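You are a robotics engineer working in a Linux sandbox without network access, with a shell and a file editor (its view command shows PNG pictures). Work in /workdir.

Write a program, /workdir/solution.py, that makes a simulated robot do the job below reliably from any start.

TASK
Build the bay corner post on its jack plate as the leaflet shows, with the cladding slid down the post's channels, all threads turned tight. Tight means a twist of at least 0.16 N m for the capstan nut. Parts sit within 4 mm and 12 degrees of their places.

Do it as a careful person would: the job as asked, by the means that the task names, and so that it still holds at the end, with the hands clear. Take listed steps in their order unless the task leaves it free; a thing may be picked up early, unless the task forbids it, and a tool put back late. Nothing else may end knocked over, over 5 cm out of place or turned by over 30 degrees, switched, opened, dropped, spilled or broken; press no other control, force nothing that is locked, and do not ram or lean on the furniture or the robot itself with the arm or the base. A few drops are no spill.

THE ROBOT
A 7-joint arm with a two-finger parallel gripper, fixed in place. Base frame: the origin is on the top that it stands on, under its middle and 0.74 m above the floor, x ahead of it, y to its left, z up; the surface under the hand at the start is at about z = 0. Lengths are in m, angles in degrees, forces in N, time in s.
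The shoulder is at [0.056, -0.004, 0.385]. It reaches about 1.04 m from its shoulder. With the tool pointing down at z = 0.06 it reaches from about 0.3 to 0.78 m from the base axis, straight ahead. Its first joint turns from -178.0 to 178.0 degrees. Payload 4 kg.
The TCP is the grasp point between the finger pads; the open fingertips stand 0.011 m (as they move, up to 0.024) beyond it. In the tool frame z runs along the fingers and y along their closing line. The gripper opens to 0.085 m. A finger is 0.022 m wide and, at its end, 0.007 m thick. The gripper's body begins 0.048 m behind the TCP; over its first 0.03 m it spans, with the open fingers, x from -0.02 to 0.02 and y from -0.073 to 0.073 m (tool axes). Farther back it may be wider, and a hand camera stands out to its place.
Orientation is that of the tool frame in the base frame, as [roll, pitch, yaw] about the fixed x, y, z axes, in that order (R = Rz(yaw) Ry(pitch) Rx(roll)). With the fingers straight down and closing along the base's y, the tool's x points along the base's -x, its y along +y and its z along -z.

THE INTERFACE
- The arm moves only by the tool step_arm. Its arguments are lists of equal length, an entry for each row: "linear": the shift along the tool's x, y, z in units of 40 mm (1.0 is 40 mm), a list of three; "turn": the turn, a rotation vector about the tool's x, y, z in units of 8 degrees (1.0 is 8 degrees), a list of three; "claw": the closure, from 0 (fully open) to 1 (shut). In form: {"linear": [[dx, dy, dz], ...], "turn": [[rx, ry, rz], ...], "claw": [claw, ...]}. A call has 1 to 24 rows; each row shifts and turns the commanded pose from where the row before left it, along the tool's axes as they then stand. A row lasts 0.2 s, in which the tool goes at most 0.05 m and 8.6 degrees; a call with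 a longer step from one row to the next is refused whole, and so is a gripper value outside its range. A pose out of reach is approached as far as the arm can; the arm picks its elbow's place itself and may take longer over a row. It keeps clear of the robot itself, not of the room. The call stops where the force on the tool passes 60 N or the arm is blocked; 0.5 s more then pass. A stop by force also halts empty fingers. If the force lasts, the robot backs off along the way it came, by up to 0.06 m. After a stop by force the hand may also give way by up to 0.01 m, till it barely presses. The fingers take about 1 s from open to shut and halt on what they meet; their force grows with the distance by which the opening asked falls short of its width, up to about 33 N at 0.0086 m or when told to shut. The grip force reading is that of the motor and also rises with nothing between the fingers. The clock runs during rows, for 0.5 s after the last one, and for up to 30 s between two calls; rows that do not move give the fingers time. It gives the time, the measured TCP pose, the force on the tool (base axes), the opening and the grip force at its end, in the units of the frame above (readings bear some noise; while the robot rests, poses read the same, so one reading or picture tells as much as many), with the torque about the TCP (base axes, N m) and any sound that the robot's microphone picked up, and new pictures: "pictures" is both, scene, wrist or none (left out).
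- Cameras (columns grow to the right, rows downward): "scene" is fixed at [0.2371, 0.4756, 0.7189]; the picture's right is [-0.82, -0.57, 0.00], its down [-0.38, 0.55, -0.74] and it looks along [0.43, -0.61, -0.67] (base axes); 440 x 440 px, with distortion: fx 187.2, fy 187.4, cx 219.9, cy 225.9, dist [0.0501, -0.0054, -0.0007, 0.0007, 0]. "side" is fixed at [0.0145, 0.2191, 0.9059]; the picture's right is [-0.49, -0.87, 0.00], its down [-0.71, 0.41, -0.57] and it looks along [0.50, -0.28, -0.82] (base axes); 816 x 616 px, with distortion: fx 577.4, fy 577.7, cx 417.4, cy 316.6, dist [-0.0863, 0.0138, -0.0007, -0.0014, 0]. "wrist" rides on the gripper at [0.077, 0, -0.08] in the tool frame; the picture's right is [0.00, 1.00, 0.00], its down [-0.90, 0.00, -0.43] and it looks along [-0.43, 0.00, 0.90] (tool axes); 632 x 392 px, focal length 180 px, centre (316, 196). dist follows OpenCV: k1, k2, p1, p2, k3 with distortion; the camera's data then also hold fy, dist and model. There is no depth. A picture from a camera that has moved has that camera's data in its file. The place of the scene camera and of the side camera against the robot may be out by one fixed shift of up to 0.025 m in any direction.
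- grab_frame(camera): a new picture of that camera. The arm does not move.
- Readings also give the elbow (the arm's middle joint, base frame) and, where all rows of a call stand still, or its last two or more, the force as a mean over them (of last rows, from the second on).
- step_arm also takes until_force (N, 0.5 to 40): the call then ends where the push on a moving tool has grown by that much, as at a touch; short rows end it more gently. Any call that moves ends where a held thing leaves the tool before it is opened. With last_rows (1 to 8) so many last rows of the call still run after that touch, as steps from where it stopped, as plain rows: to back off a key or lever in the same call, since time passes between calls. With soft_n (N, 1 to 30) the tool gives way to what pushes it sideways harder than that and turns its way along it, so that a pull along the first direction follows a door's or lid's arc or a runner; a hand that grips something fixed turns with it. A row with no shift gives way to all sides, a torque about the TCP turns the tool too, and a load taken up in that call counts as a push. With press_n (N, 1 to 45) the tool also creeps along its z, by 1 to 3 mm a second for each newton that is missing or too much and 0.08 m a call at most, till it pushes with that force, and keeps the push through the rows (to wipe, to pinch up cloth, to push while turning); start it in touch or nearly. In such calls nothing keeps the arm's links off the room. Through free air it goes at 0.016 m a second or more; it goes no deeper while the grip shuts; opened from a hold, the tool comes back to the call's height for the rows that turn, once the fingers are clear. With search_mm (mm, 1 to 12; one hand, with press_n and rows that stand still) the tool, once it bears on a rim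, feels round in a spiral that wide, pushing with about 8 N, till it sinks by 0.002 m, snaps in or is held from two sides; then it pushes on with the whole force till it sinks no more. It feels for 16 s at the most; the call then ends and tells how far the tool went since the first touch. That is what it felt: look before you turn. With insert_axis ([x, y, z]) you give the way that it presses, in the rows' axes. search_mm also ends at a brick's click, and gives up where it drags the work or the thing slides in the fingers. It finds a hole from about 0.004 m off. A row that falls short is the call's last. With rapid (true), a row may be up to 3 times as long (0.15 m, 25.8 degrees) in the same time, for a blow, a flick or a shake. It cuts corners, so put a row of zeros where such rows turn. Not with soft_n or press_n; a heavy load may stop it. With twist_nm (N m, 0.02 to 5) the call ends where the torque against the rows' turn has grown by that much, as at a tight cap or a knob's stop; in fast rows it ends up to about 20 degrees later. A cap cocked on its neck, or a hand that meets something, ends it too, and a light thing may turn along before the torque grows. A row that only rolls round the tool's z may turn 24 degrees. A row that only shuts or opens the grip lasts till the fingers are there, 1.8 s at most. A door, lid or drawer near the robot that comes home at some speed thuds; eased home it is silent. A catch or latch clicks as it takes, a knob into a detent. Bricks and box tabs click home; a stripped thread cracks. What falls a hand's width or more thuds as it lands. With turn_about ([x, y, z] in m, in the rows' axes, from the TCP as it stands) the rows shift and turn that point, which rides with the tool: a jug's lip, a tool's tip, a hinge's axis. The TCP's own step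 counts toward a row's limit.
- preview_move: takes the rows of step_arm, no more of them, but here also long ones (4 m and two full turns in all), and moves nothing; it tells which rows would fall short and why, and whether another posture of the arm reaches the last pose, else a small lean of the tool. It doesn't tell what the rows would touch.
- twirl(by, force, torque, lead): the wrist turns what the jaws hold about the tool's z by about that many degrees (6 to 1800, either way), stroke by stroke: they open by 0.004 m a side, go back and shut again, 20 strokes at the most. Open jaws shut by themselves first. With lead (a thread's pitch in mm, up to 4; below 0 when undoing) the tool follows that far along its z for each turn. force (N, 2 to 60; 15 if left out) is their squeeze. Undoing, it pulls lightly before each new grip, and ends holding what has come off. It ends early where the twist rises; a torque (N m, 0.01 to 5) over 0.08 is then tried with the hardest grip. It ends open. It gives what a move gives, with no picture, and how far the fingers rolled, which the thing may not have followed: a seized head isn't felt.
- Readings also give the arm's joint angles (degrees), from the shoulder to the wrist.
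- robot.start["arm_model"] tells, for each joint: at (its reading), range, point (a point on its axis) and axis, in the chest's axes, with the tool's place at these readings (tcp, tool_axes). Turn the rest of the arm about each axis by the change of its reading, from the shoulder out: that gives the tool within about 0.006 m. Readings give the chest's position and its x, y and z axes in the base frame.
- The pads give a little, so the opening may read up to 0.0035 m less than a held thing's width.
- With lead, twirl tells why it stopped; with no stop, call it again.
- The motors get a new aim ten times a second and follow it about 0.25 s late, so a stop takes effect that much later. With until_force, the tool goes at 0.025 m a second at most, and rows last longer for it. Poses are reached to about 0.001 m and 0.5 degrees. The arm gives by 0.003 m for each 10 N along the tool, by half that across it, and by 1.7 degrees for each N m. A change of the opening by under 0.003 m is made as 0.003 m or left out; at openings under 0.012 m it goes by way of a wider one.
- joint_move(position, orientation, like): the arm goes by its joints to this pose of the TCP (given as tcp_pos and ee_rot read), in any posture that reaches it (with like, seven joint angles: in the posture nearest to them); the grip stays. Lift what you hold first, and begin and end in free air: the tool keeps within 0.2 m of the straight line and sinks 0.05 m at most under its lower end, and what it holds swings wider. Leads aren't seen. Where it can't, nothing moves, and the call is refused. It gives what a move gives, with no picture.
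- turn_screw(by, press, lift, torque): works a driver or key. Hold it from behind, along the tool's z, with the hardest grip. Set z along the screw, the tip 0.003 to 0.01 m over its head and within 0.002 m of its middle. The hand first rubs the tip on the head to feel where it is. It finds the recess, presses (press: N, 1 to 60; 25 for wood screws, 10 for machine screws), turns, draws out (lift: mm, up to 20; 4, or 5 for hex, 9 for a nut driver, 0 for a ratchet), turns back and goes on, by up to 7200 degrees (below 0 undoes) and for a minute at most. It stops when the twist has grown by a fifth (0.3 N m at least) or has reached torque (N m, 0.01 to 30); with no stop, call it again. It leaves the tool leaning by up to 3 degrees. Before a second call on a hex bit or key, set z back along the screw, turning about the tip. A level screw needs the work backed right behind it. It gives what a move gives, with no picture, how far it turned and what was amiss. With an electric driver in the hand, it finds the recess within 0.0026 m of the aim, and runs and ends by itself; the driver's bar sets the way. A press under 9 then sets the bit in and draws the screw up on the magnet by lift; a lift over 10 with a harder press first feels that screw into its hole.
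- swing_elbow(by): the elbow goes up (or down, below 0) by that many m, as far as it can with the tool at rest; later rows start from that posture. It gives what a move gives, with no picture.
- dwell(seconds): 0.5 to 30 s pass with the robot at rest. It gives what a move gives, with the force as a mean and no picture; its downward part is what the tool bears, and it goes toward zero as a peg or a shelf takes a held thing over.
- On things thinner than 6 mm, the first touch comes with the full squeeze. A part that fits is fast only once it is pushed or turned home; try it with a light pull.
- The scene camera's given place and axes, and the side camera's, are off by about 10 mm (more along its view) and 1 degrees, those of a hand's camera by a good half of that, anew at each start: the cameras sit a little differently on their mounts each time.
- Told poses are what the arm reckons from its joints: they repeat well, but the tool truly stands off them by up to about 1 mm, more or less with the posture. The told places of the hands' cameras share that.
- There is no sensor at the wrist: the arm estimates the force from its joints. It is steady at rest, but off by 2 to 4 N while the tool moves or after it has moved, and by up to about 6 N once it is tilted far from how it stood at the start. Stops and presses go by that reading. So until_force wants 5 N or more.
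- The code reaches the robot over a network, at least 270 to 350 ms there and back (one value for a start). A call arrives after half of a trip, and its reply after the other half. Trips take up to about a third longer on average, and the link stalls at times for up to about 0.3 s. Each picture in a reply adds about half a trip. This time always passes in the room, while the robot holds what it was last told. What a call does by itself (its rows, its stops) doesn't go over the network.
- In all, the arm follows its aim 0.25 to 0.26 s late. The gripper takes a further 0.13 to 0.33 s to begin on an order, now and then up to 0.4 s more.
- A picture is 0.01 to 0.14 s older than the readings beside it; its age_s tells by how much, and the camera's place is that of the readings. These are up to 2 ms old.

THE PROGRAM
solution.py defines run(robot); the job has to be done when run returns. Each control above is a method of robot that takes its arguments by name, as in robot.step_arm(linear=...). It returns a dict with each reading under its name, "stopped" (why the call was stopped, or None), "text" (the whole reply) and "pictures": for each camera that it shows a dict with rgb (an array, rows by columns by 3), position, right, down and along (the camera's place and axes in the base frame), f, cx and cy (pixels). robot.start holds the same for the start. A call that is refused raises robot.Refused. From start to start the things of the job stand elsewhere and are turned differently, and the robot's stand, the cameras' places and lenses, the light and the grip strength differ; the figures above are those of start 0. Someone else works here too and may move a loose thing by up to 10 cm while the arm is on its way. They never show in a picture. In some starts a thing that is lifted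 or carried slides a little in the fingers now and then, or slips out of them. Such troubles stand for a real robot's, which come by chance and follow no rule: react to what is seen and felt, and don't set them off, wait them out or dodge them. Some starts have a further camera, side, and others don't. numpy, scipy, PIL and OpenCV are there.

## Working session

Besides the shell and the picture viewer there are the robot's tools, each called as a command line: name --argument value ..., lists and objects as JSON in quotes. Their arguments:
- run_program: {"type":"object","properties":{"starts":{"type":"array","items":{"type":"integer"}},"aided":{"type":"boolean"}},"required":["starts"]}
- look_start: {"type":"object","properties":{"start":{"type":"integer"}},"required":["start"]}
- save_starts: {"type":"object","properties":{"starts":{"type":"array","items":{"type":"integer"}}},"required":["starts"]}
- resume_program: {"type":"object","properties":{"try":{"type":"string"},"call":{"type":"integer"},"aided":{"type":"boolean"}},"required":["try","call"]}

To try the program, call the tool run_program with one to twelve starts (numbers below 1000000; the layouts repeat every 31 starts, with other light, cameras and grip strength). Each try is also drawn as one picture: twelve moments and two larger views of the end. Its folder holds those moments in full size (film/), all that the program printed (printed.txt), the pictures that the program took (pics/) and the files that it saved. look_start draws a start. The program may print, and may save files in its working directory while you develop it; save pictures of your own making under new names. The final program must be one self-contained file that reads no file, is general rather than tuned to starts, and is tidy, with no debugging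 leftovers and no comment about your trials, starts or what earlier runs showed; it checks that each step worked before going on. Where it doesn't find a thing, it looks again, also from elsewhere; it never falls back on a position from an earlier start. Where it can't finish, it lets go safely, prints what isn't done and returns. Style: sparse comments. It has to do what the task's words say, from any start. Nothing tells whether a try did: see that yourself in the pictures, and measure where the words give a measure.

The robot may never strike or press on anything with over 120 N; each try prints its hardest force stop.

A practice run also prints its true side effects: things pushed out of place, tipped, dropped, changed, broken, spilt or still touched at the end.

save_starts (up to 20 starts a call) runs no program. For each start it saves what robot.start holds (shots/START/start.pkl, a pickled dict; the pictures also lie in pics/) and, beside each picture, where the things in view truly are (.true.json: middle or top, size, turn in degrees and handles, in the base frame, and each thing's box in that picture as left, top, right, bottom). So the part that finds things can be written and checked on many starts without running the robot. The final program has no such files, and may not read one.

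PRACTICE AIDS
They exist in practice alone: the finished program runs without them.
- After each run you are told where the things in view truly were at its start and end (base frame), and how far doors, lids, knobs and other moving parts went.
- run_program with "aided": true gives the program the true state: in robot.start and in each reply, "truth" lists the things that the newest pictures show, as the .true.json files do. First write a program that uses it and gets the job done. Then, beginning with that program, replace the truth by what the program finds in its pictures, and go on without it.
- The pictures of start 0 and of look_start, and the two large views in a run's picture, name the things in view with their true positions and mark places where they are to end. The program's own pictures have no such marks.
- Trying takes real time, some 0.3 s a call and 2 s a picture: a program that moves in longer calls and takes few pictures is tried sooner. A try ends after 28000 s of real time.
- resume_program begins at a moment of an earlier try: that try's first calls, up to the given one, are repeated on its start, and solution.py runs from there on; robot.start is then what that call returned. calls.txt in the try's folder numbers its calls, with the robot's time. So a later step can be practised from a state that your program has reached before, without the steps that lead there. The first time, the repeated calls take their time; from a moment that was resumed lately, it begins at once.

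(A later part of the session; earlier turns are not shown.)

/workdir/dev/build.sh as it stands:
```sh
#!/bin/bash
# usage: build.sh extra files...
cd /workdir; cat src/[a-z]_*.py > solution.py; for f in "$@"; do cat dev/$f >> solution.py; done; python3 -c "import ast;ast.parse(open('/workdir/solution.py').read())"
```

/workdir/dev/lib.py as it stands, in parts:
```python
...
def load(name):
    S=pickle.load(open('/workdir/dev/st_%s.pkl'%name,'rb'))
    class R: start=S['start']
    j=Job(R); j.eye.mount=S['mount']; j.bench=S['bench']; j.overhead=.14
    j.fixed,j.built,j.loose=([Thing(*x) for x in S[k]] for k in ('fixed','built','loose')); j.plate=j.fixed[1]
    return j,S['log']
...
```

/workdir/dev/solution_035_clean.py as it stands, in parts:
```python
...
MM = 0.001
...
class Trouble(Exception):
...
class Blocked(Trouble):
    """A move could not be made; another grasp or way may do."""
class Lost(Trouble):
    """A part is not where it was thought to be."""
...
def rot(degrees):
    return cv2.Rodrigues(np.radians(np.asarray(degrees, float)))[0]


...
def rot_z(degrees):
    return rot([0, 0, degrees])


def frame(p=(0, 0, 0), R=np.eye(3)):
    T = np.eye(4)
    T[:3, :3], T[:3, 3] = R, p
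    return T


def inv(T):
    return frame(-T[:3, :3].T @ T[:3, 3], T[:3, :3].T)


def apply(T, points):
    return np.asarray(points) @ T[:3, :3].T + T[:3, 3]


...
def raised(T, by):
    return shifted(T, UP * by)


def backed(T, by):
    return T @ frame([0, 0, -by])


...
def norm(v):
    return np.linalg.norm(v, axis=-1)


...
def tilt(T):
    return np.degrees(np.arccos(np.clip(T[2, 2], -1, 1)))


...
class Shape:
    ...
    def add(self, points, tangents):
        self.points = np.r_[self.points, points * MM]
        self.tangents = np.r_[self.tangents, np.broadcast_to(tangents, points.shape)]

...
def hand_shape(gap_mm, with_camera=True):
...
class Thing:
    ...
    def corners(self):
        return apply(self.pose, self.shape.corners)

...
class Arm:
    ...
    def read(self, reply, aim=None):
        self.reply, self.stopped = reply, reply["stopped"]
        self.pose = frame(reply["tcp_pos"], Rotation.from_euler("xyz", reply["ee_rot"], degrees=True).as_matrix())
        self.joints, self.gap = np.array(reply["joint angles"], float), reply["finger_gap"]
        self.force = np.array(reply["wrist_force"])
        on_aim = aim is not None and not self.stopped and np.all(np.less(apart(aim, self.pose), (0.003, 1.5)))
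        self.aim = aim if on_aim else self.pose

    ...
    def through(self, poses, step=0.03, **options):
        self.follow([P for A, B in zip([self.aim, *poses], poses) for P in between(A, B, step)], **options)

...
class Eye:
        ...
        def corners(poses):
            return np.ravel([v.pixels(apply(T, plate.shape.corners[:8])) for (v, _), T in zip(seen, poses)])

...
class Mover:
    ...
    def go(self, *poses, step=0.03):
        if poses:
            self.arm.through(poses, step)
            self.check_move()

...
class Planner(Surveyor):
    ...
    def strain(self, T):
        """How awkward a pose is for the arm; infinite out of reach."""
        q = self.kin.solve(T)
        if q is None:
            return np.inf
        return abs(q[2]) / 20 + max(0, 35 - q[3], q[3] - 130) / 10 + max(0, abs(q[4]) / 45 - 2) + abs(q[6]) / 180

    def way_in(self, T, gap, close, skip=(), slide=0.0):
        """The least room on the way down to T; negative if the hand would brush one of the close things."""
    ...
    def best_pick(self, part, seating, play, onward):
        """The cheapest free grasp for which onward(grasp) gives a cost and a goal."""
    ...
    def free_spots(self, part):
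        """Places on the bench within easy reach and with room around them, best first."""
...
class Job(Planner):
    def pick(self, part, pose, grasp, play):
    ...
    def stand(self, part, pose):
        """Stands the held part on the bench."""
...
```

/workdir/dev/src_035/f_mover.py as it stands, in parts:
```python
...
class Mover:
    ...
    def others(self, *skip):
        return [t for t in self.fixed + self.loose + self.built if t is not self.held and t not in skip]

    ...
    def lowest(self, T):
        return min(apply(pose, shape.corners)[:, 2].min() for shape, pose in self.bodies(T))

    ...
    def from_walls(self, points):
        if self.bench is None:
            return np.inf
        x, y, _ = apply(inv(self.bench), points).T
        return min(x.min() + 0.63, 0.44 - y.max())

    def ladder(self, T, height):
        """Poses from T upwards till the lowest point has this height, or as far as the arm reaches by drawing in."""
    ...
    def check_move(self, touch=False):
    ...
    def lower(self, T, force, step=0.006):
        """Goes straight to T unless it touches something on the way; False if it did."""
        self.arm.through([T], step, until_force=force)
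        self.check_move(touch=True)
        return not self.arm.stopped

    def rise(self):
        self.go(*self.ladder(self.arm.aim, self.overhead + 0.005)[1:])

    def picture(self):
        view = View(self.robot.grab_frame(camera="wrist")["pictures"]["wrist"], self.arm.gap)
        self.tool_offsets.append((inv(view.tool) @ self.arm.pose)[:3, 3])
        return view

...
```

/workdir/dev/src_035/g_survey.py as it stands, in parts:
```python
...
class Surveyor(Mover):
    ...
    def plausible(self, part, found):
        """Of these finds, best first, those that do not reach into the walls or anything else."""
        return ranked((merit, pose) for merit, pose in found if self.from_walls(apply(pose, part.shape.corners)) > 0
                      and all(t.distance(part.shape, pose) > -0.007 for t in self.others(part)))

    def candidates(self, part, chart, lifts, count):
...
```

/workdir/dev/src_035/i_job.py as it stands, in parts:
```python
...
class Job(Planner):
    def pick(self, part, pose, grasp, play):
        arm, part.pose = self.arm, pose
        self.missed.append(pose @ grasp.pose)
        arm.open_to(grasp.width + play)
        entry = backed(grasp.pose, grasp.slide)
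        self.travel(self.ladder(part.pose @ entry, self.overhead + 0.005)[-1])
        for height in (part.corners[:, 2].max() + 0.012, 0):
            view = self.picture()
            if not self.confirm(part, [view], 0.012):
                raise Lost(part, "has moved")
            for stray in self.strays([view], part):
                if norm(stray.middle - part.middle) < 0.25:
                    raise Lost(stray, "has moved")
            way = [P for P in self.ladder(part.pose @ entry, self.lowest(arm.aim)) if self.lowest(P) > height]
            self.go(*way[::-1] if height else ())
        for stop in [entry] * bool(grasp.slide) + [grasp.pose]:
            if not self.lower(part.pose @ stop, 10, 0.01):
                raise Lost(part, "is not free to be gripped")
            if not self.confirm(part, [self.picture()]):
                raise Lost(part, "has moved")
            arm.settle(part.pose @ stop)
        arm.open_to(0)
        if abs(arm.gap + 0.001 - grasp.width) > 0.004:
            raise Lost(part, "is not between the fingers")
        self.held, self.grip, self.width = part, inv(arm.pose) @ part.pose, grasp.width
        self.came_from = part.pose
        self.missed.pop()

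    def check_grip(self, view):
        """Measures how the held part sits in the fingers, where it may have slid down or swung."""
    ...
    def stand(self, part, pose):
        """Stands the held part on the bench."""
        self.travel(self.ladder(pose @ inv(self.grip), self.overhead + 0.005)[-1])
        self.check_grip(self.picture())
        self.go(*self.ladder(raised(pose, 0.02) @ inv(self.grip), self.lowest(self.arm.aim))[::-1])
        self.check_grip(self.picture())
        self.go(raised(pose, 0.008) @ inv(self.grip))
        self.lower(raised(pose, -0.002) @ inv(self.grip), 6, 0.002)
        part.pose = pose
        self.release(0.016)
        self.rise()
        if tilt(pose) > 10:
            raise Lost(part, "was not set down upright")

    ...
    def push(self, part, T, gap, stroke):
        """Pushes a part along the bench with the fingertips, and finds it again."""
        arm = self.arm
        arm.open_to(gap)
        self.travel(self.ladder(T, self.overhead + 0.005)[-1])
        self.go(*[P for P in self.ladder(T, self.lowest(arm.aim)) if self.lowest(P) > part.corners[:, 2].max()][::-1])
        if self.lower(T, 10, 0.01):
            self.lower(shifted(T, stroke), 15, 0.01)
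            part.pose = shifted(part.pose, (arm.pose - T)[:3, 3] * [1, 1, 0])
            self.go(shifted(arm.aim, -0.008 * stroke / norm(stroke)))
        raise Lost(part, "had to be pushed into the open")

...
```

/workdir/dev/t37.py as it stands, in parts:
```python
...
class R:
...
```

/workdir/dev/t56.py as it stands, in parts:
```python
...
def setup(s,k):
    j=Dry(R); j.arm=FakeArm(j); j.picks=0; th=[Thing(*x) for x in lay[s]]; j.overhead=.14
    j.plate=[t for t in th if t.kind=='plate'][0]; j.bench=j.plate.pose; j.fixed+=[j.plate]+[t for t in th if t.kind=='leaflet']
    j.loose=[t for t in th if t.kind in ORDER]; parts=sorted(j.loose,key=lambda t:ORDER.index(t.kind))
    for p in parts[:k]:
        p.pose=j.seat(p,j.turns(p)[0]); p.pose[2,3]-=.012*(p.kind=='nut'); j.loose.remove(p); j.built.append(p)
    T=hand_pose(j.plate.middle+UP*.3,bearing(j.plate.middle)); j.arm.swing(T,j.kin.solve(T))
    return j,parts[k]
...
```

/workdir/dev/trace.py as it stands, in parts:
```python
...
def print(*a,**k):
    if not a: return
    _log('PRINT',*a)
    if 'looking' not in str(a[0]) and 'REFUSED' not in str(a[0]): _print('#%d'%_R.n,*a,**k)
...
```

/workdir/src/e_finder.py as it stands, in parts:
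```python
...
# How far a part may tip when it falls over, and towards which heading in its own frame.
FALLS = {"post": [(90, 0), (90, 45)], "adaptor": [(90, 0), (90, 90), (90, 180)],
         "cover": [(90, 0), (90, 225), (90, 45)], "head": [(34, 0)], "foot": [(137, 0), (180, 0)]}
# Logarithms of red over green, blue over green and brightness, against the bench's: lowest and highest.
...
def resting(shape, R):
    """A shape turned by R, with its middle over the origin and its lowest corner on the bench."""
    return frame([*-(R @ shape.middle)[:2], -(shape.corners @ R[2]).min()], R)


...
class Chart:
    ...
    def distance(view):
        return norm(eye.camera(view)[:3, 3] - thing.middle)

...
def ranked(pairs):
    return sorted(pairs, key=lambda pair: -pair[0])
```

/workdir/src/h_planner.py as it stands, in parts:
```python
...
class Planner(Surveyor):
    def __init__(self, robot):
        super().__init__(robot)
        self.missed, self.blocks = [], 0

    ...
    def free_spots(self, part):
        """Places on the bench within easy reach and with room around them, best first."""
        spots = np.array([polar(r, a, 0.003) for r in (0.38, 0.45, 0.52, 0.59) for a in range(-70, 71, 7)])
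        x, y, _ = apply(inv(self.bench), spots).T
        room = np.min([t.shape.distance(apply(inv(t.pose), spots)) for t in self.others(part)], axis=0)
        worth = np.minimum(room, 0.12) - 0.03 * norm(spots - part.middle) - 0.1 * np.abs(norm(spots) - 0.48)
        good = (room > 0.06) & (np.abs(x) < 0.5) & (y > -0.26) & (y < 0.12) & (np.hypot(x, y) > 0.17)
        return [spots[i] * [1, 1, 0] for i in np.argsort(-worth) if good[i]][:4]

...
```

```bash
cd /workdir/dev; cat slips.py; python3 - <<'E'
import pickle,glob,numpy as np
for d in sorted(glob.glob('/workdir/runs/036_*')):
    L=pickle.load(open(d+'/log.pkl','rb'))
    for i,(k,kw,o) in enumerate(L):
        if isinstance(o,str) or not o.get('stopped') or 'left the tool' not in o['stopped']: continue
        prev=[x[2] for x in L[:i] if not isinstance(x[2],str) and 'tcp_pos' in x[2]][-1]
        lin=np.linalg.norm(kw.get('linear',[[0,0,0]]),axis=1)*40; tr=np.linalg.norm(kw.get('turn',[[0,0,0]]),axis=1)*8
        print(d[-3:],i,k,'rows',len(lin),'max mm %.0f deg %.1f'%(lin.max(),tr.max()),'dt %.1f'%(o['time']-prev['time']),'z %.3f>%.3f'%(prev['tcp_pos'][2],o['tcp_pos'][2]),'moved %.3f'%np.linalg.norm(np.subtract(o['tcp_pos'],prev['tcp_pos'])),'gap',prev['finger_gap'],o['finger_gap'],prev['grasp_force'])
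    del L
E
```

```text
import pickle,sys,glob,numpy as np
for d in sorted(sum([glob.glob('/workdir/runs/%s_start*'%r) for r in sys.argv[1:]],[])):
    try: L=pickle.load(open(d+'/log.pkl','rb'))
    except Exception as e: continue
    t0=None; n=0; out=[]
    for i,(k,kw,o) in enumerate(L):
        if isinstance(o,str): continue
        if k=='step_arm' and kw['claw'][-1]==1 and t0 is None: t0=o['time']; p0=np.array(o['tcp_pos']); g0=o['finger_gap']; i0=i; n+=1
        elif t0 is not None and 'finger_gap' in o:
            if k=='step_arm' and kw['claw'][-1]<1: t0=None
            elif 'left the' in (o['stopped'] or '') or o['finger_gap']<g0-.005:
                out.append('#%d w%.0f %s call+%d dt %.1f d %s %s'%(i,g0*1000,k,i-i0,o['time']-t0,np.round((np.array(o['tcp_pos'])-p0)*1000),(o['stopped'] or '')[:25])); t0=None
    print(d[-11:],n,'grips'); [print('    ',x) for x in out]
268 57 step_arm rows 8 max mm 18 deg 0.0 dt 1.7 z 0.025>0.114 moved 0.089 gap 0.0436 0.0284 35.2
268 86 step_arm rows 8 max mm 18 deg 0.0 dt 1.7 z 0.025>0.109 moved 0.084 gap 0.0436 0.0184 35.6
268 194 step_arm rows 8 max mm 21 deg 0.0 dt 2.2 z 0.099>0.187 moved 0.088 gap 0.054 0.0 35.9
268 308 step_arm rows 8 max mm 18 deg 0.0 dt 2.0 z 0.103>0.178 moved 0.075 gap 0.054 0.014 36.0
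269 42 step_arm rows 18 max mm 19 deg 1.8 dt 3.5 z 0.169>0.169 moved 0.249 gap 0.0435 0.0333 34.9
269 206 step_arm rows 8 max mm 18 deg 0.0 dt 2.7 z 0.104>0.249 moved 0.146 gap 0.0541 0.0416 35.2
269 291 step_arm rows 24 max mm 13 deg 7.9 dt 4.4 z 0.273>0.281 moved 0.219 gap 0.0541 0.0205 35.5
270 194 step_arm rows 8 max mm 18 deg 0.0 dt 2.8 z 0.104>0.249 moved 0.145 gap 0.054 0.0304 41.1
270 253 step_arm rows 8 max mm 18 deg 0.0 dt 2.0 z 0.104>0.178 moved 0.075 gap 0.054 0.0132 40.6
270 305 step_arm rows 9 max mm 13 deg 0.3 dt 2.8 z 0.195>0.221 moved 0.092 gap 0.0349 0.0 41.9
271 68 step_arm rows 8 max mm 18 deg 0.0 dt 1.8 z 0.025>0.104 moved 0.079 gap 0.0437 0.0208 26.2
271 223 step_arm rows 8 max mm 18 deg 0.0 dt 2.0 z 0.103>0.174 moved 0.071 gap 0.054 0.0141 26.5
272 82 step_arm rows 8 max mm 18 deg 0.0 dt 2.6 z 0.032>0.177 moved 0.145 gap 0.0328 0.0 27.9
272 254 step_arm rows 11 max mm 24 deg 3.1 dt 3.0 z 0.195>0.211 moved 0.246 gap 0.0348 0.0 27.7
273 109 step_arm rows 8 max mm 18 deg 0.0 dt 1.9 z 0.031>0.110 moved 0.079 gap 0.0329 0.0 44.0
273 221 step_arm rows 9 max mm 19 deg 0.0 dt 1.7 z 0.103>0.185 moved 0.081 gap 0.0539 0.0423 42.4
273 303 step_arm rows 9 max mm 19 deg 0.0 dt 2.9 z 0.103>0.280 moved 0.176 gap 0.0539 0.0403 41.8
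273 338 step_arm rows 24 max mm 6 deg 7.0 dt 4.0 z 0.279>0.286 moved 0.094 gap 0.0539 0.0178 42.3
275 147 step_arm rows 11 max mm 19 deg 0.0 dt 2.0 z 0.101>0.192 moved 0.092 gap 0.0648 0.0384 30.4
308 127 step_arm rows 8 max mm 18 deg 0.0 dt 2.4 z 0.100>0.202 moved 0.102 gap 0.054 0.0 39.9
308 265 step_arm rows 18 max mm 11 deg 4.9 dt 3.3 z 0.285>0.289 moved 0.116 gap 0.054 0.008 39.1
309 151 step_arm rows 8 max mm 18 deg 0.0 dt 2.0 z 0.104>0.201 moved 0.097 gap 0.054 0.0239 34.6
309 182 step_arm rows 8 max mm 27 deg 0.3 dt 2.7 z 0.249>0.284 moved 0.203 gap 0.054 0.0106 34.2
```

```bash
cd /workdir; python3 - <<'E'
p='src/e_finder.py'; s=open(p).read()
s=s.replace('''FALLS = {"post": [(90, 0), (90, 45)], "adaptor": [(90, 0), (90, 90), (90, 180)],
         "cover": [(90, 0), (90, 225), (90, 45)], "head": [(34, 0)], "foot": [(137, 0), (180, 0)]}''','''FALLS = {"nut": [(90, 0)], "washer": [(90, 0)], "foot": [(137, 0), (180, 0)], "post": [(90, 0), (90, 45)],
         "cover": [(90, 0), (90, 225), (90, 45)], "adaptor": [(90, 0), (90, 90), (90, 180)], "head": [(34, 0)]}''')
open(p,'w').write(s)
E
cat > dev/chaos4.py <<'E'

_turned=set(); _att=Job.attempt
def _odd_goal(s,part,grasp):
    if part.kind=='cover':
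        if grasp.lean<119 or grasp.lean==120 : return np.inf,None
        Rs=[rot([0,90,0])@rot_z(-45)]
    else:
        if grasp.lean<50: return np.inf,None
        Rs=[min((rot([0,90,0])@rot_z(a) for a in range(0,360,15)),key=lambda R:(R@grasp.pose[:3,2])[2])]
    for spot in s.free_spots(part):
        poses=[frame(spot,rot_z(y))@resting(part.shape,R) for y in range(0,360,20) for R in Rs]
        costs=[s.strain(P@grasp.pose)+s.strain(raised(P@grasp.pose,.2))+_rng.uniform(0,2) for P in poses]
        for i in np.argsort(costs)[:6]:
            T=poses[i]@grasp.pose
            if np.isfinite(costs[i]) and s.way_in(T,grasp.width+.016,[],[part])>.016 and apply(T,hand_shape(round(grasp.width/MM)+16).corners)[:,2].min()>.0005:
                return costs[i],poses[i]
    return np.inf,None
_rng=np.random.default_rng(1); _rel0=Job.release; _back=[0]
def _rel2(s,play):
    _rel0(s,play)
    if _back[0]: _back[0]=0; s.go(backed(s.arm.aim,.035),step=.01)
Job.release=_rel2
def _att2(s,part):
    if part.kind in ('nut','washer','cover') and id(part) not in _turned and tilt(part.pose)<5:
        plan=s.best_pick(part,False,.016,lambda g:_odd_goal(s,part,g))
        _log('CHAOS odd rest',part.kind,bool(plan))
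        if plan:
            s.pick(part,*plan[:3]); _back[0]=1
            try: s.stand(part,plan[3])
            except Lost as e:
                if 'upright' in str(e): _turned.add(id(part))
                raise
            finally: _back[0]=0
        _turned.add(id(part))
    if part.kind=='adaptor': raise Trouble('DEV END')
    return _att(s,part)
Job.attempt=_att2
E
cd dev; export OMP_NUM_THREADS=1; cat > t81.py <<'E'
from t56 import *
_log=print
exec(open('chaos4.py').read())
for s in (0,1,2,3,4,5,6,7,8,9):
    out=[]
    for k in (0,1,4):
        j,p=setup(s,k); out.append(bool(j.best_pick(p,False,.016,lambda g:_odd_goal(j,p,g))))
    print(s,out,flush=True)
E
python3 t81.py
```

```text
0 [True, True, True]
1 [True, True, True]
2 [True, True, True]
3 [True, True, False]
4 [True, True, True]
5 [False, True, False]
6 [True, True, True]
7 [True, False, True]
8 [True, True, False]
9 [True, True, True]
```

```bash
cd /workdir; dev/build.sh dbg.py trace.py chaos4.py
```

```text
(no output)
```

run_program --starts '[0,1,2,4,6,9]' --aided true

```text
start 0: the program ran to its end; ended at 1012 s after 258 calls; force stops 0; side effects: none; picture: runs/037_start0/film.png
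truly, at the start (base frame, m): thrust washer middle [0.58, -0.137, 0.004], turned 87.0 degrees; post foot middle [0.387, 0.071, 0.015], turned -31.0 degrees; corner post middle [0.42, 0.185, 0.055], turned 130.0 degrees; frame adaptor middle [0.584, 0.059, 0.055], turned 53.0 degrees; frame adaptor middle [0.672, -0.426, 0.055], turned -35.0 degrees; corner cover middle [0.222, 0.182, 0.055], turned -127.0 degrees; post head middle [0.629, -0.285, 0.02], turned 28.0 degrees; capstan nut middle [0.381, -0.214, 0.009], turned 77.0 degrees; jack plate middle [0.502, -0.064, 0.03], turned -45.0 degrees
truly, at the end (base frame, m): thrust washer middle [0.418, -0.27, 0.017], turned -110.0 degrees; post foot middle [0.387, 0.071, 0.015], turned -31.0 degrees; corner post middle [0.42, 0.185, 0.055], turned 130.0 degrees; frame adaptor middle [0.37, -0.257, 0.055], turned 140.0 degrees; frame adaptor middle [0.672, -0.426, 0.055], turned -35.0 degrees; corner cover middle [0.222, 0.182, 0.055], turned -127.0 degrees; post head middle [0.629, -0.285, 0.02], turned 28.0 degrees; capstan nut middle [0.502, -0.064, 0.023], turned 120.0 degrees; jack plate middle [0.502, -0.064, 0.03], turned -46.0 degrees
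#256 Stopped: the washer cannot be gripped. Not fitted: washer, foot, post, cover, adaptor, adaptor, head

start 1: the program ran to its end; ended at 2397 s after 660 calls; force stops 0; side effects: none; picture: runs/037_start1/film.png
truly, at the start (base frame, m): thrust washer middle [0.573, 0.363, 0.004], turned -162.0 degrees; post foot middle [0.39, 0.351, 0.015], turned -125.0 degrees; corner post middle [0.378, 0.087, 0.055], turned -164.0 degrees; frame adaptor middle [0.528, 0.255, 0.055], turned 134.0 degrees; frame adaptor middle [0.556, 0.636, 0.055], turned 39.0 degrees; corner cover middle [0.251, 0.118, 0.055], turned -177.0 degrees; post head middle [0.669, 0.324, 0.02], turned 176.0 degrees; capstan nut middle [0.517, 0.427, 0.009], turned 175.0 degrees; jack plate middle [0.417, 0.219, 0.03], turned 45.0 degrees; leaflet middle [0.225, 0.503, 0.133], turned 48.0 degrees
truly, at the end (base frame, m): thrust washer middle [0.451, -0.051, 0.017], turned -30.0 degrees; post foot middle [0.39, 0.351, 0.015], turned -125.0 degrees; corner post middle [0.378, 0.087, 0.055], turned -164.0 degrees; frame adaptor middle [0.335, -0.178, 0.055], turned 60.0 degrees; frame adaptor middle [0.556, 0.636, 0.055], turned 39.0 degrees; corner cover middle [0.447, -0.055, 0.055], turned 160.0 degrees; post head middle [0.586, 0.072, 0.02], turned 110.0 degrees; capstan nut middle [0.417, 0.219, 0.023], turned -136.0 degrees; leaflet middle [0.225, 0.503, 0.133], turned 48.0 degrees; jack plate middle [0.417, 0.219, 0.03], turned 44.0 degrees
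#658 Stopped: not found: washer. Not fitted: washer, foot, post, cover, adaptor, adaptor, head

start 2: the program ran to its end; ended at 774 s after 201 calls; force stops 0; side effects: none; picture: runs/037_start2/film.png
truly, at the start (base frame, m): thrust washer middle [0.602, -0.11, 0.004], turned 166.0 degrees; post foot middle [0.36, 0.062, 0.015], turned 45.0 degrees; corner post middle [0.438, 0.213, 0.055], turned 8.0 degrees; frame adaptor middle [0.548, 0.112, 0.055], turned 32.0 degrees; frame adaptor middle [0.471, -0.192, 0.055], turned 58.0 degrees; corner cover middle [0.332, 0.234, 0.055], turned 43.0 degrees; post head middle [0.697, -0.315, 0.02], turned 52.0 degrees; capstan nut middle [0.892, -0.166, 0.009], turned 91.0 degrees; jack plate middle [0.502, -0.064, 0.03], turned -45.0 degrees; leaflet middle [0.729, 0.151, 0.133], turned -42.0 degrees
truly, at the end (base frame, m): thrust washer middle [0.42, -0.299, 0.017], turned -69.0 degrees; post foot middle [0.36, 0.062, 0.015], turned 45.0 degrees; corner post middle [0.438, 0.213, 0.055], turned 8.0 degrees; frame adaptor middle [0.548, 0.112, 0.055], turned 32.0 degrees; frame adaptor middle [0.37, -0.259, 0.055], turned 140.0 degrees; corner cover middle [0.332, 0.234, 0.055], turned 43.0 degrees; post head middle [0.697, -0.315, 0.02], turned 52.0 degrees; capstan nut middle [0.502, -0.064, 0.023], turned 173.0 degrees; jack plate middle [0.502, -0.064, 0.03], turned -46.0 degrees
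#199 Stopped: the washer cannot be gripped. Not fitted: washer, foot, post, cover, adaptor, adaptor, head

start 4: the program ran to its end; ended at 1118 s after 389 calls; force stops 0; side effects: none; picture: runs/037_start4/film.png
truly, at the start (base frame, m): thrust washer middle [0.441, 0.23, 0.004], turned -21.0 degrees; post foot middle [0.616, -0.039, 0.015], turned 23.0 degrees; corner post middle [0.76, 0.23, 0.055], turned -127.0 degrees; frame adaptor middle [0.539, -0.133, 0.055], turned 76.0 degrees; frame adaptor middle [0.462, -0.039, 0.055], turned 3.0 degrees; corner cover middle [0.704, 0.133, 0.055], turned -43.0 degrees; post head middle [0.301, -0.043, 0.02], turned -175.0 degrees; capstan nut middle [0.587, 0.205, 0.009], turned -120.0 degrees; leaflet middle [0.795, -0.109, 0.133], turned -136.0 degrees; jack plate middle [0.537, 0.099, 0.03], turned -135.0 degrees
truly, at the end (base frame, m): thrust washer middle [0.538, 0.099, 0.036], turned -67.0 degrees; post foot middle [0.538, 0.099, 0.055], turned 44.0 degrees; corner post middle [0.539, 0.099, 0.101], turned -136.0 degrees; frame adaptor middle [0.539, -0.133, 0.055], turned 76.0 degrees; frame adaptor middle [0.462, -0.039, 0.055], turned 3.0 degrees; corner cover middle [0.539, 0.107, 0.101], turned 44.0 degrees; post head middle [0.301, -0.043, 0.02], turned -175.0 degrees; capstan nut middle [0.537, 0.099, 0.023], turned -24.0 degrees; jack plate middle [0.537, 0.099, 0.03], turned -136.0 degrees; leaflet middle [0.795, -0.109, 0.133], turned -136.0 degrees
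#387 Stopped: DEV END. Not fitted: adaptor, adaptor, head

start 6: the program ran to its end; ended at 600 s after 195 calls; force stops 1, the hardest at 68 N; side effects: none; picture: runs/037_start6/film.png
truly, at the start (base frame, m): thrust washer middle [0.607, 0.15, 0.004], turned -47.0 degrees; post foot middle [0.721, 0.486, 0.015], turned -129.0 degrees; corner post middle [0.694, 0.214, 0.055], turned -167.0 degrees; frame adaptor middle [0.489, 0.023, 0.055], turned 133.0 degrees; frame adaptor middle [0.485, -0.126, 0.055], turned -116.0 degrees; corner cover middle [0.84, 0.398, 0.055], turned -41.0 degrees; post head middle [0.38, 0.029, 0.02], turned -55.0 degrees; capstan nut middle [0.504, 0.122, 0.009], turned 108.0 degrees; jack plate middle [0.537, 0.24, 0.03], turned -135.0 degrees; leaflet middle [0.777, 0.029, 0.133], turned -134.0 degrees
truly, at the end (base frame, m): thrust washer middle [0.296, 0.34, 0.004], turned 23.0 degrees; post foot middle [0.721, 0.486, 0.015], turned -129.0 degrees; corner post middle [0.388, 0.447, 0.055], turned -130.0 degrees; frame adaptor middle [0.489, 0.023, 0.055], turned 133.0 degrees; frame adaptor middle [0.485, -0.126, 0.055], turned -116.0 degrees; corner cover middle [0.84, 0.398, 0.055], turned -41.0 degrees; post head middle [0.38, 0.029, 0.02], turned -55.0 degrees; capstan nut middle [0.336, 0.297, 0.022], turned 109.0 degrees; jack plate middle [0.537, 0.24, 0.03], turned -135.0 degrees
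#193 Stopped: the nut cannot be gripped. Not fitted: nut, washer, foot, post, cover, adaptor, adaptor, head

start 9: the program ran to its end; ended at 963 s after 336 calls; force stops 10, the hardest at 97 N; side effects: none; picture: runs/037_start9/film.png
truly, at the start (base frame, m): thrust washer middle [0.541, -0.094, 0.004], turned -64.0 degrees; post foot middle [0.684, 0.075, 0.015], turned -56.0 degrees; corner post middle [0.887, 0.284, 0.055], turned -144.0 degrees; frame adaptor middle [0.378, 0.085, 0.055], turned 152.0 degrees; frame adaptor middle [0.51, 0.069, 0.055], turned -51.0 degrees; corner cover middle [0.644, 0.388, 0.055], turned -30.0 degrees; post head middle [0.368, -0.141, 0.02], turned 157.0 degrees; capstan nut middle [0.391, -0.017, 0.009], turned -145.0 degrees
truly, at the end (base frame, m): thrust washer middle [0.541, -0.094, 0.004], turned -64.0 degrees; post foot middle [0.539, 0.187, 0.024], turned -40.0 degrees; corner post middle [0.887, 0.284, 0.055], turned -144.0 degrees; frame adaptor middle [0.378, 0.085, 0.055], turned 152.0 degrees; frame adaptor middle [0.51, 0.069, 0.055], turned -51.0 degrees; corner cover middle [0.644, 0.388, 0.055], turned -30.0 degrees; post head middle [0.368, -0.141, 0.02], turned 157.0 degrees; capstan nut middle [0.373, 0.257, 0.021], turned 170.0 degrees; jack plate middle [0.608, 0.17, 0.03], turned -135.0 degrees; leaflet middle [0.861, -0.048, 0.133], turned -135.0 degrees
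#320 Stopped: the arm was stopped: stopped in row 2: the force on the tool passed its limit at 95 N (the readings are from after the stop); the commanded pose is now the measured one. Not fitted: nut, washer, foot, post, cover, adaptor, adaptor, head
```

```bash
cd /workdir; for d in runs/037_*; do echo "== $d"; grep -h "PRINT\|CHAOS\|inspect\|plan_shifting\|plan_pushing" $d/dbg.txt | cut -c1-170; done
```

```text
== runs/037_start0
CHAOS odd rest nut True
PRINT the nut was not set down upright; looking for it
#73 inspect nut 0.53 [  50.6  -228.36   22.54] tilt [-51.74 -24.51] yaw -65.12 ERR [ 0.1 -0.3  0.2] tilt 92/90
#73 plan_shifting nut none
#73 plan_shifting nut lean 30 w 44 play 16 goal [ 111.75 -219.47   -1.5 ] tilt [0. 0.] yaw -175.00
#73 plan_pushing nut lean 0 gap 16 stroke [ 56.5  -20.18   0.  ] from [ 368.11 -258.33   22.2 ] to [ 424.61 -278.51   22.2 ]
PRINT the nut had to be pushed into the open; looking for it
#99 inspect nut 0.54 [  90.32 -209.47   21.29] tilt [-51.71 -24.56] yaw -70.01 ERR [-0.5 -0.1 -0.1] tilt 92/90
#99 plan_shifting nut lean 30 w 44 play 16 goal [  42.82 -231.63   -1.5 ] tilt [0. 0.] yaw 5.00
CHAOS odd rest washer True
PRINT the washer was not set down upright; looking for it
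#201 inspect washer 0.53 [216.52 -78.13   9.14] tilt [18.71  4.68] yaw 48.93 ERR [225.1 -18.1  -4.1] tilt 20/90
#209 inspect washer 0.55 [  48.79 -222.82   16.72] tilt [-52.22 -23.57] yaw 114.35 ERR [-0.7  0.3 -0.3] tilt 90/90
#209 plan_shifting washer none
#209 plan_shifting washer lean 50 w 36 play 16 goal [ 111.75 -219.47   -0.7 ] tilt [0. 0.] yaw -35.00
#209 plan_pushing washer lean 0 gap 16 stroke [ 56.12 -21.21   0.  ] from [ 375.33 -254.69   16.69] to [ 431.46 -275.9    16.69]
PRINT the washer had to be pushed into the open; looking for it
#235 inspect washer 0.71 [ 6.54  3.1  18.77] tilt [-20.5   -9.94] yaw 46.56 ERR [ 89.5 204.    5.4] tilt 23/90
#235 plan_shifting washer none
#235 plan_shifting adaptor lean 0 w 15 play 16 goal [  74.5  -228.86    0.  ] tilt [0. 0.] yaw -175.00
#256 plan_shifting washer none
#256 plan_pushing washer None
PRINT Stopped: the washer cannot be gripped. Not fitted: washer, foot, post, cover, adaptor, adaptor, head
== runs/037_start1
#36 inspect cover 0.59 [-181.6    46.23   -0.17] tilt [ 0.02 -0.02] yaw 137.47 ERR [ 0.   1.1 -0.2] tilt 0/0
CHAOS odd rest nut True
PRINT the nut was not set down upright; looking for it
#81 inspect nut 0.43 [ -9.69 -46.58  20.33] tilt [ -0.09 -57.04] yaw -90.01 ERR [  4.5 224.1  -0.8] tilt 85/90
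#89 inspect nut 0.47 [-176.76 -203.12   22.3 ] tilt [ 40.24 -40.79] yaw -45.39 ERR [-0.6  1.4  0.3] tilt 90/90
#89 plan_shifting nut lean 50 w 44 play 16 goal [-173.43 -215.43   -1.5 ] tilt [0. 0.] yaw -4.94
CHAOS odd rest washer True
PRINT the washer was not set down upright; looking for it
#187 inspect washer 0.63 [-219.01   13.14   16.84] tilt [37.22 40.44] yaw 144.82 ERR [-196.2  129.6    1. ] tilt 74/90
#187 plan_shifting washer none
#187 plan_shifting cover lean 10 w 10 play 16 goal [-166.45 -217.96    0.  ] tilt [0. 0.] yaw 115.06
PRINT the washer has moved; looking for it
#234 inspect washer 0.29 [-221.89 -223.87   30.76] tilt [33.81 42.5 ] yaw -101.73 ERR [-33.1 -40.3  12.5] tilt 109/90
#243 inspect washer 0.55 [-5.41  0.94 19.49] tilt [0.2  1.06] yaw -44.94 ERR [-38.3 268.1   6.5] tilt 1/90
PRINT the washer is not between the fingers; looking for it
#271 inspect washer 0.51 [101.55 -46.66   2.34] tilt [ 1.69 56.34] yaw 0.27 ERR [ 68.4 312.7 -15.4] tilt 100/90
#279 inspect washer 0.52 [217.02 -86.91  12.72] tilt [-35.15  40.26] yaw 145.70 ERR [177.5 363.2  -5.7] tilt 111/90
#279 plan_shifting washer none
#279 plan_shifting head lean 0 w 33 play 16 goal [  14.46 -223.86    0.  ] tilt [0. 0.] yaw -24.94
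#297 plan_shifting washer none
#297 plan_shifting adaptor lean 0 w 15 play 16 goal [-370.07 -232.66    0.  ] tilt [0. 0.] yaw 15.06
PRINT the washer has moved; looking for it
#319 inspect washer 0.23 [-97.09 -47.73  69.72] tilt [25.06 51.53] yaw -114.57 ERR [-70.1 172.6  52.7] tilt 90/90
#325 inspect washer 0.37 [153.88 234.51  66.92] tilt [-3.12 56.62] yaw 93.43 ERR [-93.4 548.5  50.5] tilt 82/90
#343 inspect washer 0.60 [-5.58  4.46 15.14] tilt [ 2.22 -5.38] yaw -44.84 ERR [-40.5 270.2   2.1] tilt 6/90
PRINT the washer is not between the fingers; looking for it
#370 inspect washer 0.65 [ 90.66 -53.3   16.28] tilt [-0.12 57.29] yaw 0.02 ERR [ 65.2 300.3  -0.8] tilt 91/90
#370 plan_shifting washer none
#370 plan_shifting adaptor lean 0 w 15 play 16 goal [-370.07 -232.66    0.  ] tilt [0. 0.] yaw 15.06
#391 plan_shifting washer none
#391 plan_shifting washer none
#391 plan_shifting washer none
#391 plan_pushing washer lean 0 gap 16 stroke [ 42.47 -42.38   0.  ] from [516.23 249.29  16.21] to [558.71 206.91  16.21]
PRINT the washer had to be pushed into the open; looking for it
#416 inspect washer 0.32 [-213.54 -227.78   23.56] tilt [53.99 19.17] yaw -70.30 ERR [-22.3 -37.3   6.5] tilt 90/90
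#424 inspect washer 0.33 [  17.1  -184.16    8.01] tilt [24.16 51.62] yaw -37.97 ERR [107.1 156.6  -9.4] tilt 96/90
#432 inspect washer 0.34 [ -30.25 -213.04   16.51] tilt [ 50.13 -23.37] yaw 178.71 ERR [ 98.9 100.3   0.5] tilt 75/90
#450 inspect washer 0.48 [   0.93 -193.88   10.69] tilt [16.17 -8.35] yaw -46.20 ERR [105.1 135.   -2.5] tilt 19/90
#450 plan_shifting washer none
#450 plan_shifting head lean 0 w 33 play 16 goal [-476.96 -240.22    0.  ] tilt [0. 0.] yaw -84.94
PRINT the washer has moved; looking for it
#492 inspect washer 0.30 [-3.95 67.96 17.94] tilt [ 2.05 57.26] yaw -91.81 ERR [-87.3 319.4   0.9] tilt 90/90
#500 inspect washer 0.25 [-213.73 -229.19   18.31] tilt [54.82 16.64] yaw 106.83 ERR [-21.3 -38.5   1.3] tilt 90/90
#509 inspect washer 0.15 [71.55 53.01 -0.77] tilt [-0. -0.] yaw -44.94 ERR [-20.6 359.2 -13.8] tilt 0/90
#517 inspect washer 0.22 [-229.45 -241.75   20.44] tilt [37.99 39.45] yaw 0.12 ERR [-25.5 -58.2   2.3] tilt 107/90
#535 inspect washer 0.28 [-214.99 -223.65   48.16] tilt [54.21 18.54] yaw -157.31 ERR [-26.2 -35.4  31.1] tilt 90/90
#552 inspect washer 0.58 [-452.53 -249.64   10.42] tilt [-2.4  -8.17] yaw -44.37 ERR [-177.5 -225.7   -2.6] tilt 9/90
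#552 plan_shifting washer none
#552 plan_shifting head lean 0 w 33 play 16 goal [  14.46 -223.86    0.  ] tilt [0. 0.] yaw -24.94
PRINT the washer has moved; looking for it
#595 inspect washer 0.28 [-214.1  -222.89   26.02] tilt [51.75 24.6 ] yaw 25.87 ERR [-26.5 -34.1   9. ] tilt 90/90
#601 inspect washer 0.30 [-536.   -423.75   29.72] tilt [-21.94  52.93] yaw 112.46 ERR [-117.5 -405.9   12.7] tilt 90/90
#618 inspect washer 0.25 [360.2  178.08  18.76] tilt [31.2  47.84] yaw 144.24 ERR [ 94.6 655.5   2.1] tilt 85/90
#658 inspect washer 0.25 [144.   236.11  66.05] tilt [-3.06 56.73] yaw 91.63 ERR [-101.5  542.7   49.6] tilt 83/90
PRINT Stopped: not found: washer. Not fitted: washer, foot, post, cover, adaptor, adaptor, head
== runs/037_start2
CHAOS odd rest nut True
PRINT the nut was not set down upright; looking for it
#70 inspect nut 0.49 [ 110.32 -226.16   21.89] tilt [42.37 38.57] yaw 42.32 ERR [ 1.2 -0.  -0.1] tilt 90/90
#70 plan_shifting nut lean 50 w 44 play 16 goal [ 111.92 -219.8    -1.5 ] tilt [0. 0.] yaw 44.99
CHAOS odd rest washer True
PRINT the washer was not set down upright; looking for it
#173 inspect washer 0.43 [363.34 -43.94   6.97] tilt [-56.75  -7.48] yaw -105.15 ERR [304.9 -50.2  -9.9] tilt 87/90
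#181 inspect washer 0.70 [-6.24 -5.17 19.45] tilt [15.02 16.28] yaw 45.00 ERR [ 75.7 236.1   6.1] tilt 23/90
#181 plan_shifting washer none
#181 plan_shifting adaptor lean 0 w 15 play 16 goal [  74.66 -229.18    0.  ] tilt [0. 0.] yaw -175.01
#199 plan_shifting washer none
#199 plan_pushing washer None
PRINT Stopped: the washer cannot be gripped. Not fitted: washer, foot, post, cover, adaptor, adaptor, head
== runs/037_start4
CHAOS odd rest nut True
PRINT the nut was not set down upright; looking for it
#76 inspect nut 0.46 [378.25  56.18  20.95] tilt [45.72 34.46] yaw -53.48 ERR [ 0.  -1.  -0.7] tilt 88/90
#76 plan_shifting nut lean 40 w 44 play 16 goal [384.44  63.8   -1.5 ] tilt [0. 0.] yaw 54.98
CHAOS odd rest washer True
PRINT the washer was not set down upright; looking for it
#170 inspect washer 0.40 [ 3.39 -7.47  7.29] tilt [-0.  0.] yaw 134.98 ERR [ 163.2 -162.    -5.7] tilt 0/90
#178 inspect washer 0.53 [   7.65 -236.06   16.7 ] tilt [-55.4  -14.61] yaw -75.01 ERR [ 0.5 -0.  -0.3] tilt 90/90
#178 plan_shifting washer lean 50 w 36 play 16 goal [   7.14 -232.12   -0.7 ] tilt [0. 0.] yaw 174.98
CHAOS odd rest cover True
PRINT the cover was not set down upright; looking for it
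#326 inspect cover 0.73 [ -47.17 -165.69   48.43] tilt [-15.22 -55.24] yaw 164.59 ERR [0.8 0.4 0. ] tilt 90/90
#326 plan_shifting cover lean 119 w 10 play 16 goal [ -68.77 -217.4     0.  ] tilt [0. 0.] yaw -65.02
PRINT Stopped: DEV END. Not fitted: adaptor, adaptor, head
== runs/037_start6
CHAOS odd rest nut True
PRINT the nut was not set down upright; looking for it
#73 inspect nut 0.64 [-5.37 44.43 20.97] tilt [-0.02 55.68] yaw 89.72 ERR [243.  -90.1   1.1] tilt 76/90
#73 plan_shifting nut none
#73 plan_shifting washer lean 0 w 36 play 16 goal [  99.33 -186.67   -0.7 ] tilt [0. 0.] yaw -25.06
PRINT the nut has moved; looking for it
#98 inspect nut 0.62 [-2.47 67.34  8.35] tilt [ -0.32 -57.24] yaw 4.04 ERR [244.9 -96.  -13.3] tilt 87/90
#98 plan_shifting nut none
#98 plan_shifting washer lean 0 w 36 play 16 goal [  99.33 -186.67   -0.7 ] tilt [0. 0.] yaw 114.94
PRINT the washer slipped out of the fingers; looking for it
#127 inspect washer 0.68 [ 13.85 116.99  -0.62] tilt [ 0. -0.] yaw 134.94 ERR [-1.3 -0.9 -0.6] tilt 0/0
#127 plan_shifting nut none
#127 plan_shifting washer lean 0 w 36 play 16 goal [  99.33 -186.67   -0.7 ] tilt [0. 0.] yaw -165.06
PRINT the washer was not moved, as the arm was stopped: stopped in row 1: the force on the tool passed its limit at 68 N (the readings are from after the stop); the comma
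#174 inspect washer 0.72 [  99.85 -241.17   -0.5 ] tilt [0. 0.] yaw 134.94 ERR [-0.5 -0.8 -0.5] tilt 0/0
#174 plan_shifting nut none
#174 plan_shifting post lean 0 w 54 play 16 goal [ -39.92 -251.23    0.  ] tilt [0. 0.] yaw 94.94
#193 plan_shifting nut none
#193 plan_pushing nut None
PRINT Stopped: the nut cannot be gripped. Not fitted: nut, washer, foot, post, cover, adaptor, adaptor, head
== runs/037_start9
CHAOS odd rest nut True
PRINT the nut was not set down upright; looking for it
#68 inspect nut 0.53 [-5.82 48.49  6.1 ] tilt [ 0.18 55.42] yaw 28.05 ERR [ 279.5 -122.5  -13.7] tilt 75/90
#76 inspect nut 0.51 [ 111.05 -221.91   21.95] tilt [-45.61 -34.68] yaw -142.64 ERR [ 0.8  1.  -0. ] tilt 90/90
#76 plan_shifting nut none
#76 plan_shifting foot lean 0 w 33 play 16 goal [ 107.57 -232.44    0.  ] tilt [0. 0.] yaw 75.01
PRINT the foot slipped out of the fingers; looking for it
#118 inspect foot 0.80 [ 25.47 123.25   0.59] tilt [0.02 0.  ] yaw 159.30 ERR [ 1.1 -0.4  0.6] tilt 0/0
#118 plan_shifting nut none
#118 plan_shifting foot lean 0 w 33 play 16 goal [ 107.57 -232.44    0.  ] tilt [0. 0.] yaw -104.99
PRINT the foot was not moved, as the arm was stopped: stopped in row 2: the force on the tool passed its limit at 88 N (the readings are from after the stop); the command
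#170 inspect foot 0.80 [ 25.22 123.1    0.51] tilt [-0.01 -0.  ] yaw 159.40 ERR [ 1.2 -0.1  0.5] tilt 0/0
#170 plan_shifting nut none
#170 plan_shifting foot lean 0 w 33 play 16 goal [ 107.57 -232.44    0.  ] tilt [0. 0.] yaw 75.01
PRINT the foot was not moved, as the arm was stopped: stopped in row 2: the force on the tool passed its limit at 81 N (the readings are from after the stop); the command
#220 inspect foot 0.81 [ 25.09 123.67   0.56] tilt [0.   0.01] yaw 158.98 ERR [ 0.7 -0.4  0.6] tilt 0/0
#220 plan_shifting nut none
#220 plan_shifting foot lean 0 w 33 play 16 goal [ 107.57 -232.44    0.  ] tilt [0. 0.] yaw -4.99
PRINT the foot was not moved, as the arm was stopped: stopped in row 2: the force on the tool passed its limit at 97 N (the readings are from after the stop); the command
#270 inspect foot 0.81 [ 24.87 123.37   0.54] tilt [0.01 0.01] yaw 159.14 ERR [ 0.7 -0.1  0.5] tilt 0/0
#270 plan_shifting nut none
#270 plan_shifting foot lean 25 w 46 play 16 goal [ 107.57 -232.44    0.  ] tilt [0. 0.] yaw -164.99
PRINT the foot slipped out of the fingers; looking for it
#302 inspect foot 0.75 [ 36.88 -59.79   9.52] tilt [-0.47 -2.94] yaw -174.89 ERR [ 1.2 -0.4  0.5] tilt 3/3
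#302 plan_shifting foot lean 0 w 33 play 16 goal [ 107.57 -232.44    0.  ] tilt [0. 0.] yaw -104.99
PRINT Stopped: the arm was stopped: stopped in row 2: the force on the tool passed its limit at 95 N (the readings are from after the stop); the commanded pose is now the
```

```bash
cd /workdir; python3 - <<'E'
def sub(p,a,b):
    s=open(p).read(); assert s.count(a)==1,(p,a,s.count(a)); open(p,'w').write(s.replace(a,b))
sub('src/e_finder.py','''FALLS = {"nut": [(90, 0)], "washer": [(90, 0)], "foot": [(137, 0), (180, 0)], "post": [(90, 0), (90, 45)],
         "cover": [(90, 0), (90, 225), (90, 45)], "adaptor": [(90, 0), (90, 90), (90, 180)], "head": [(34, 0)]}''',
'''FALLS = {"foot": [(137, 0), (180, 0)], "post": [(90, 0), (90, 45)], "cover": [(90, 0), (90, 225), (90, 45)],
         "adaptor": [(90, 0), (90, 90), (90, 180)], "head": [(34, 0)]}''')
sub('src/f_mover.py','''    def rise(self):''','''    def descend(self, T, height):
        """Goes down the ladder over T, keeping above this height; False if it touched something."""
        way = [P for P in self.ladder(T, self.lowest(self.arm.aim)) if self.lowest(P) > height]
        self.arm.through(way[::-1], until_force=15)
        self.check_move(touch=True)
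        return not self.arm.stopped

    def rise(self):''')
sub('src/i_job.py','''        for height in (part.corners[:, 2].max() + 0.012, 0):
            view''','''        for from_afar in (True, False):
            view''')
sub('src/i_job.py','''            way = [P for P in self.ladder(part.pose @ entry, self.lowest(arm.aim)) if self.lowest(P) > height]
            self.go(*way[::-1] if height else ())
''','''            if from_afar and not self.descend(part.pose @ entry, part.corners[:, 2].max() + 0.012):
                raise Lost(part, "is not free to be gripped")
''')
sub('src/i_job.py','''        self.go(*self.ladder(raised(pose, 0.02) @ inv(self.grip), self.lowest(self.arm.aim))[::-1])
        self.check_grip(self.picture())
        self.go(raised(pose, 0.008) @ inv(self.grip))
        self.lower(raised(pose, -0.002) @ inv(self.grip), 6, 0.002)
''','''        if not self.descend(raised(pose, 0.02) @ inv(self.grip), 0):
            self.occupied.append(apply(pose, part.shape.middle) * [1, 1, 0])
            self.rise()
            raise Blocked("the place for it is not free")
        self.check_grip(self.picture())
        if self.lower(raised(pose, 0.008) @ inv(self.grip), 10):
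            self.lower(raised(pose, -0.002) @ inv(self.grip), 6, 0.002)
''')
sub('src/i_job.py','''        self.go(*[P for P in self.ladder(T, self.lowest(arm.aim)) if self.lowest(P) > part.corners[:, 2].max()][::-1])
        if self.lower(T, 10, 0.01):
''','''        if self.descend(T, part.corners[:, 2].max()) and self.lower(T, 10, 0.01):
''')
sub('src/h_planner.py','''self.missed, self.blocks = [], 0''','''self.missed, self.occupied, self.blocks = [], [], 0''')
sub('src/h_planner.py','''        room = np.min([t.shape.distance(apply(inv(t.pose), spots)) for t in self.others(part)], axis=0)
''','''        room = np.min([t.shape.distance(apply(inv(t.pose), spots)) for t in self.others(part)]
                      + [norm(spots - spot) - 0.05 for spot in self.occupied], axis=0)
''')
sub('src/g_survey.py','''        return ranked((merit, pose) for merit, pose in found if self.from_walls(apply(pose, part.shape.corners)) > 0
                      and all(t.distance(part.shape, pose) > -0.007 for t in self.others(part)))
''','''        def clashes(pose, other):
            buried = other.shape.distance(apply(inv(other.pose) @ pose, part.shape.core)) < -0.002
            return buried.mean() > 0.3 or other.distance(part.shape, pose) < -0.007

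        return ranked((merit, pose) for merit, pose in found if self.from_walls(apply(pose, part.shape.corners)) > 0
                      and not any(clashes(pose, other) for other in self.others(part)))
''')
E
awk 'length>120{print FILENAME": "FNR}' src/*.py; cd dev; export OMP_NUM_THREADS=1; python3 - <<'E'
from t56 import *
j,p=setup(0,1)
for b in ([6.54,3.1,18.77,-20.5,-9.9],[-5.41,.94,19.49,.2,1],[-5.58,4.46,15.14,2.2,-5.4],[-6.24,-5.17,19.45,15,16],[30,30,7.0,0,0],[30,30,5.5,0,0],[0,0,32,0,0],[0,0,45,3,0]):
    P=frame(apply(j.bench,np.multiply(b[:3],MM)),rot([-b[4],b[3],0])); print(b,bool(j.plausible(p,[(1,P)])))
E
python3 t37.py 0 0,1 & python3 t37.py 1 0,1; wait
```

```text
[6.54, 3.1, 18.77, -20.5, -9.9] False
[-5.41, 0.94, 19.49, 0.2, 1] False
[-5.58, 4.46, 15.14, 2.2, -5.4] False
[-6.24, -5.17, 19.45, 15, 16] False
[30, 30, 7.0, 0, 0] True
[30, 30, 5.5, 0, 0] True
[0, 0, 32, 0, 0] True
[0, 0, 45, 3, 0] True
6 1 picks 8 bad 0  FAIL cover the cover cannot be gripped at [0.93 0.45] (r 0.98) held False;
```

```bash
cd /workdir; dev/build.sh; rm -rf dev/src_038; cp -r src dev/src_038; grep -c "" solution.py; grep -n "CHAOS\|_log\|pickle\|open(" solution.py
```

```text
1844
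```

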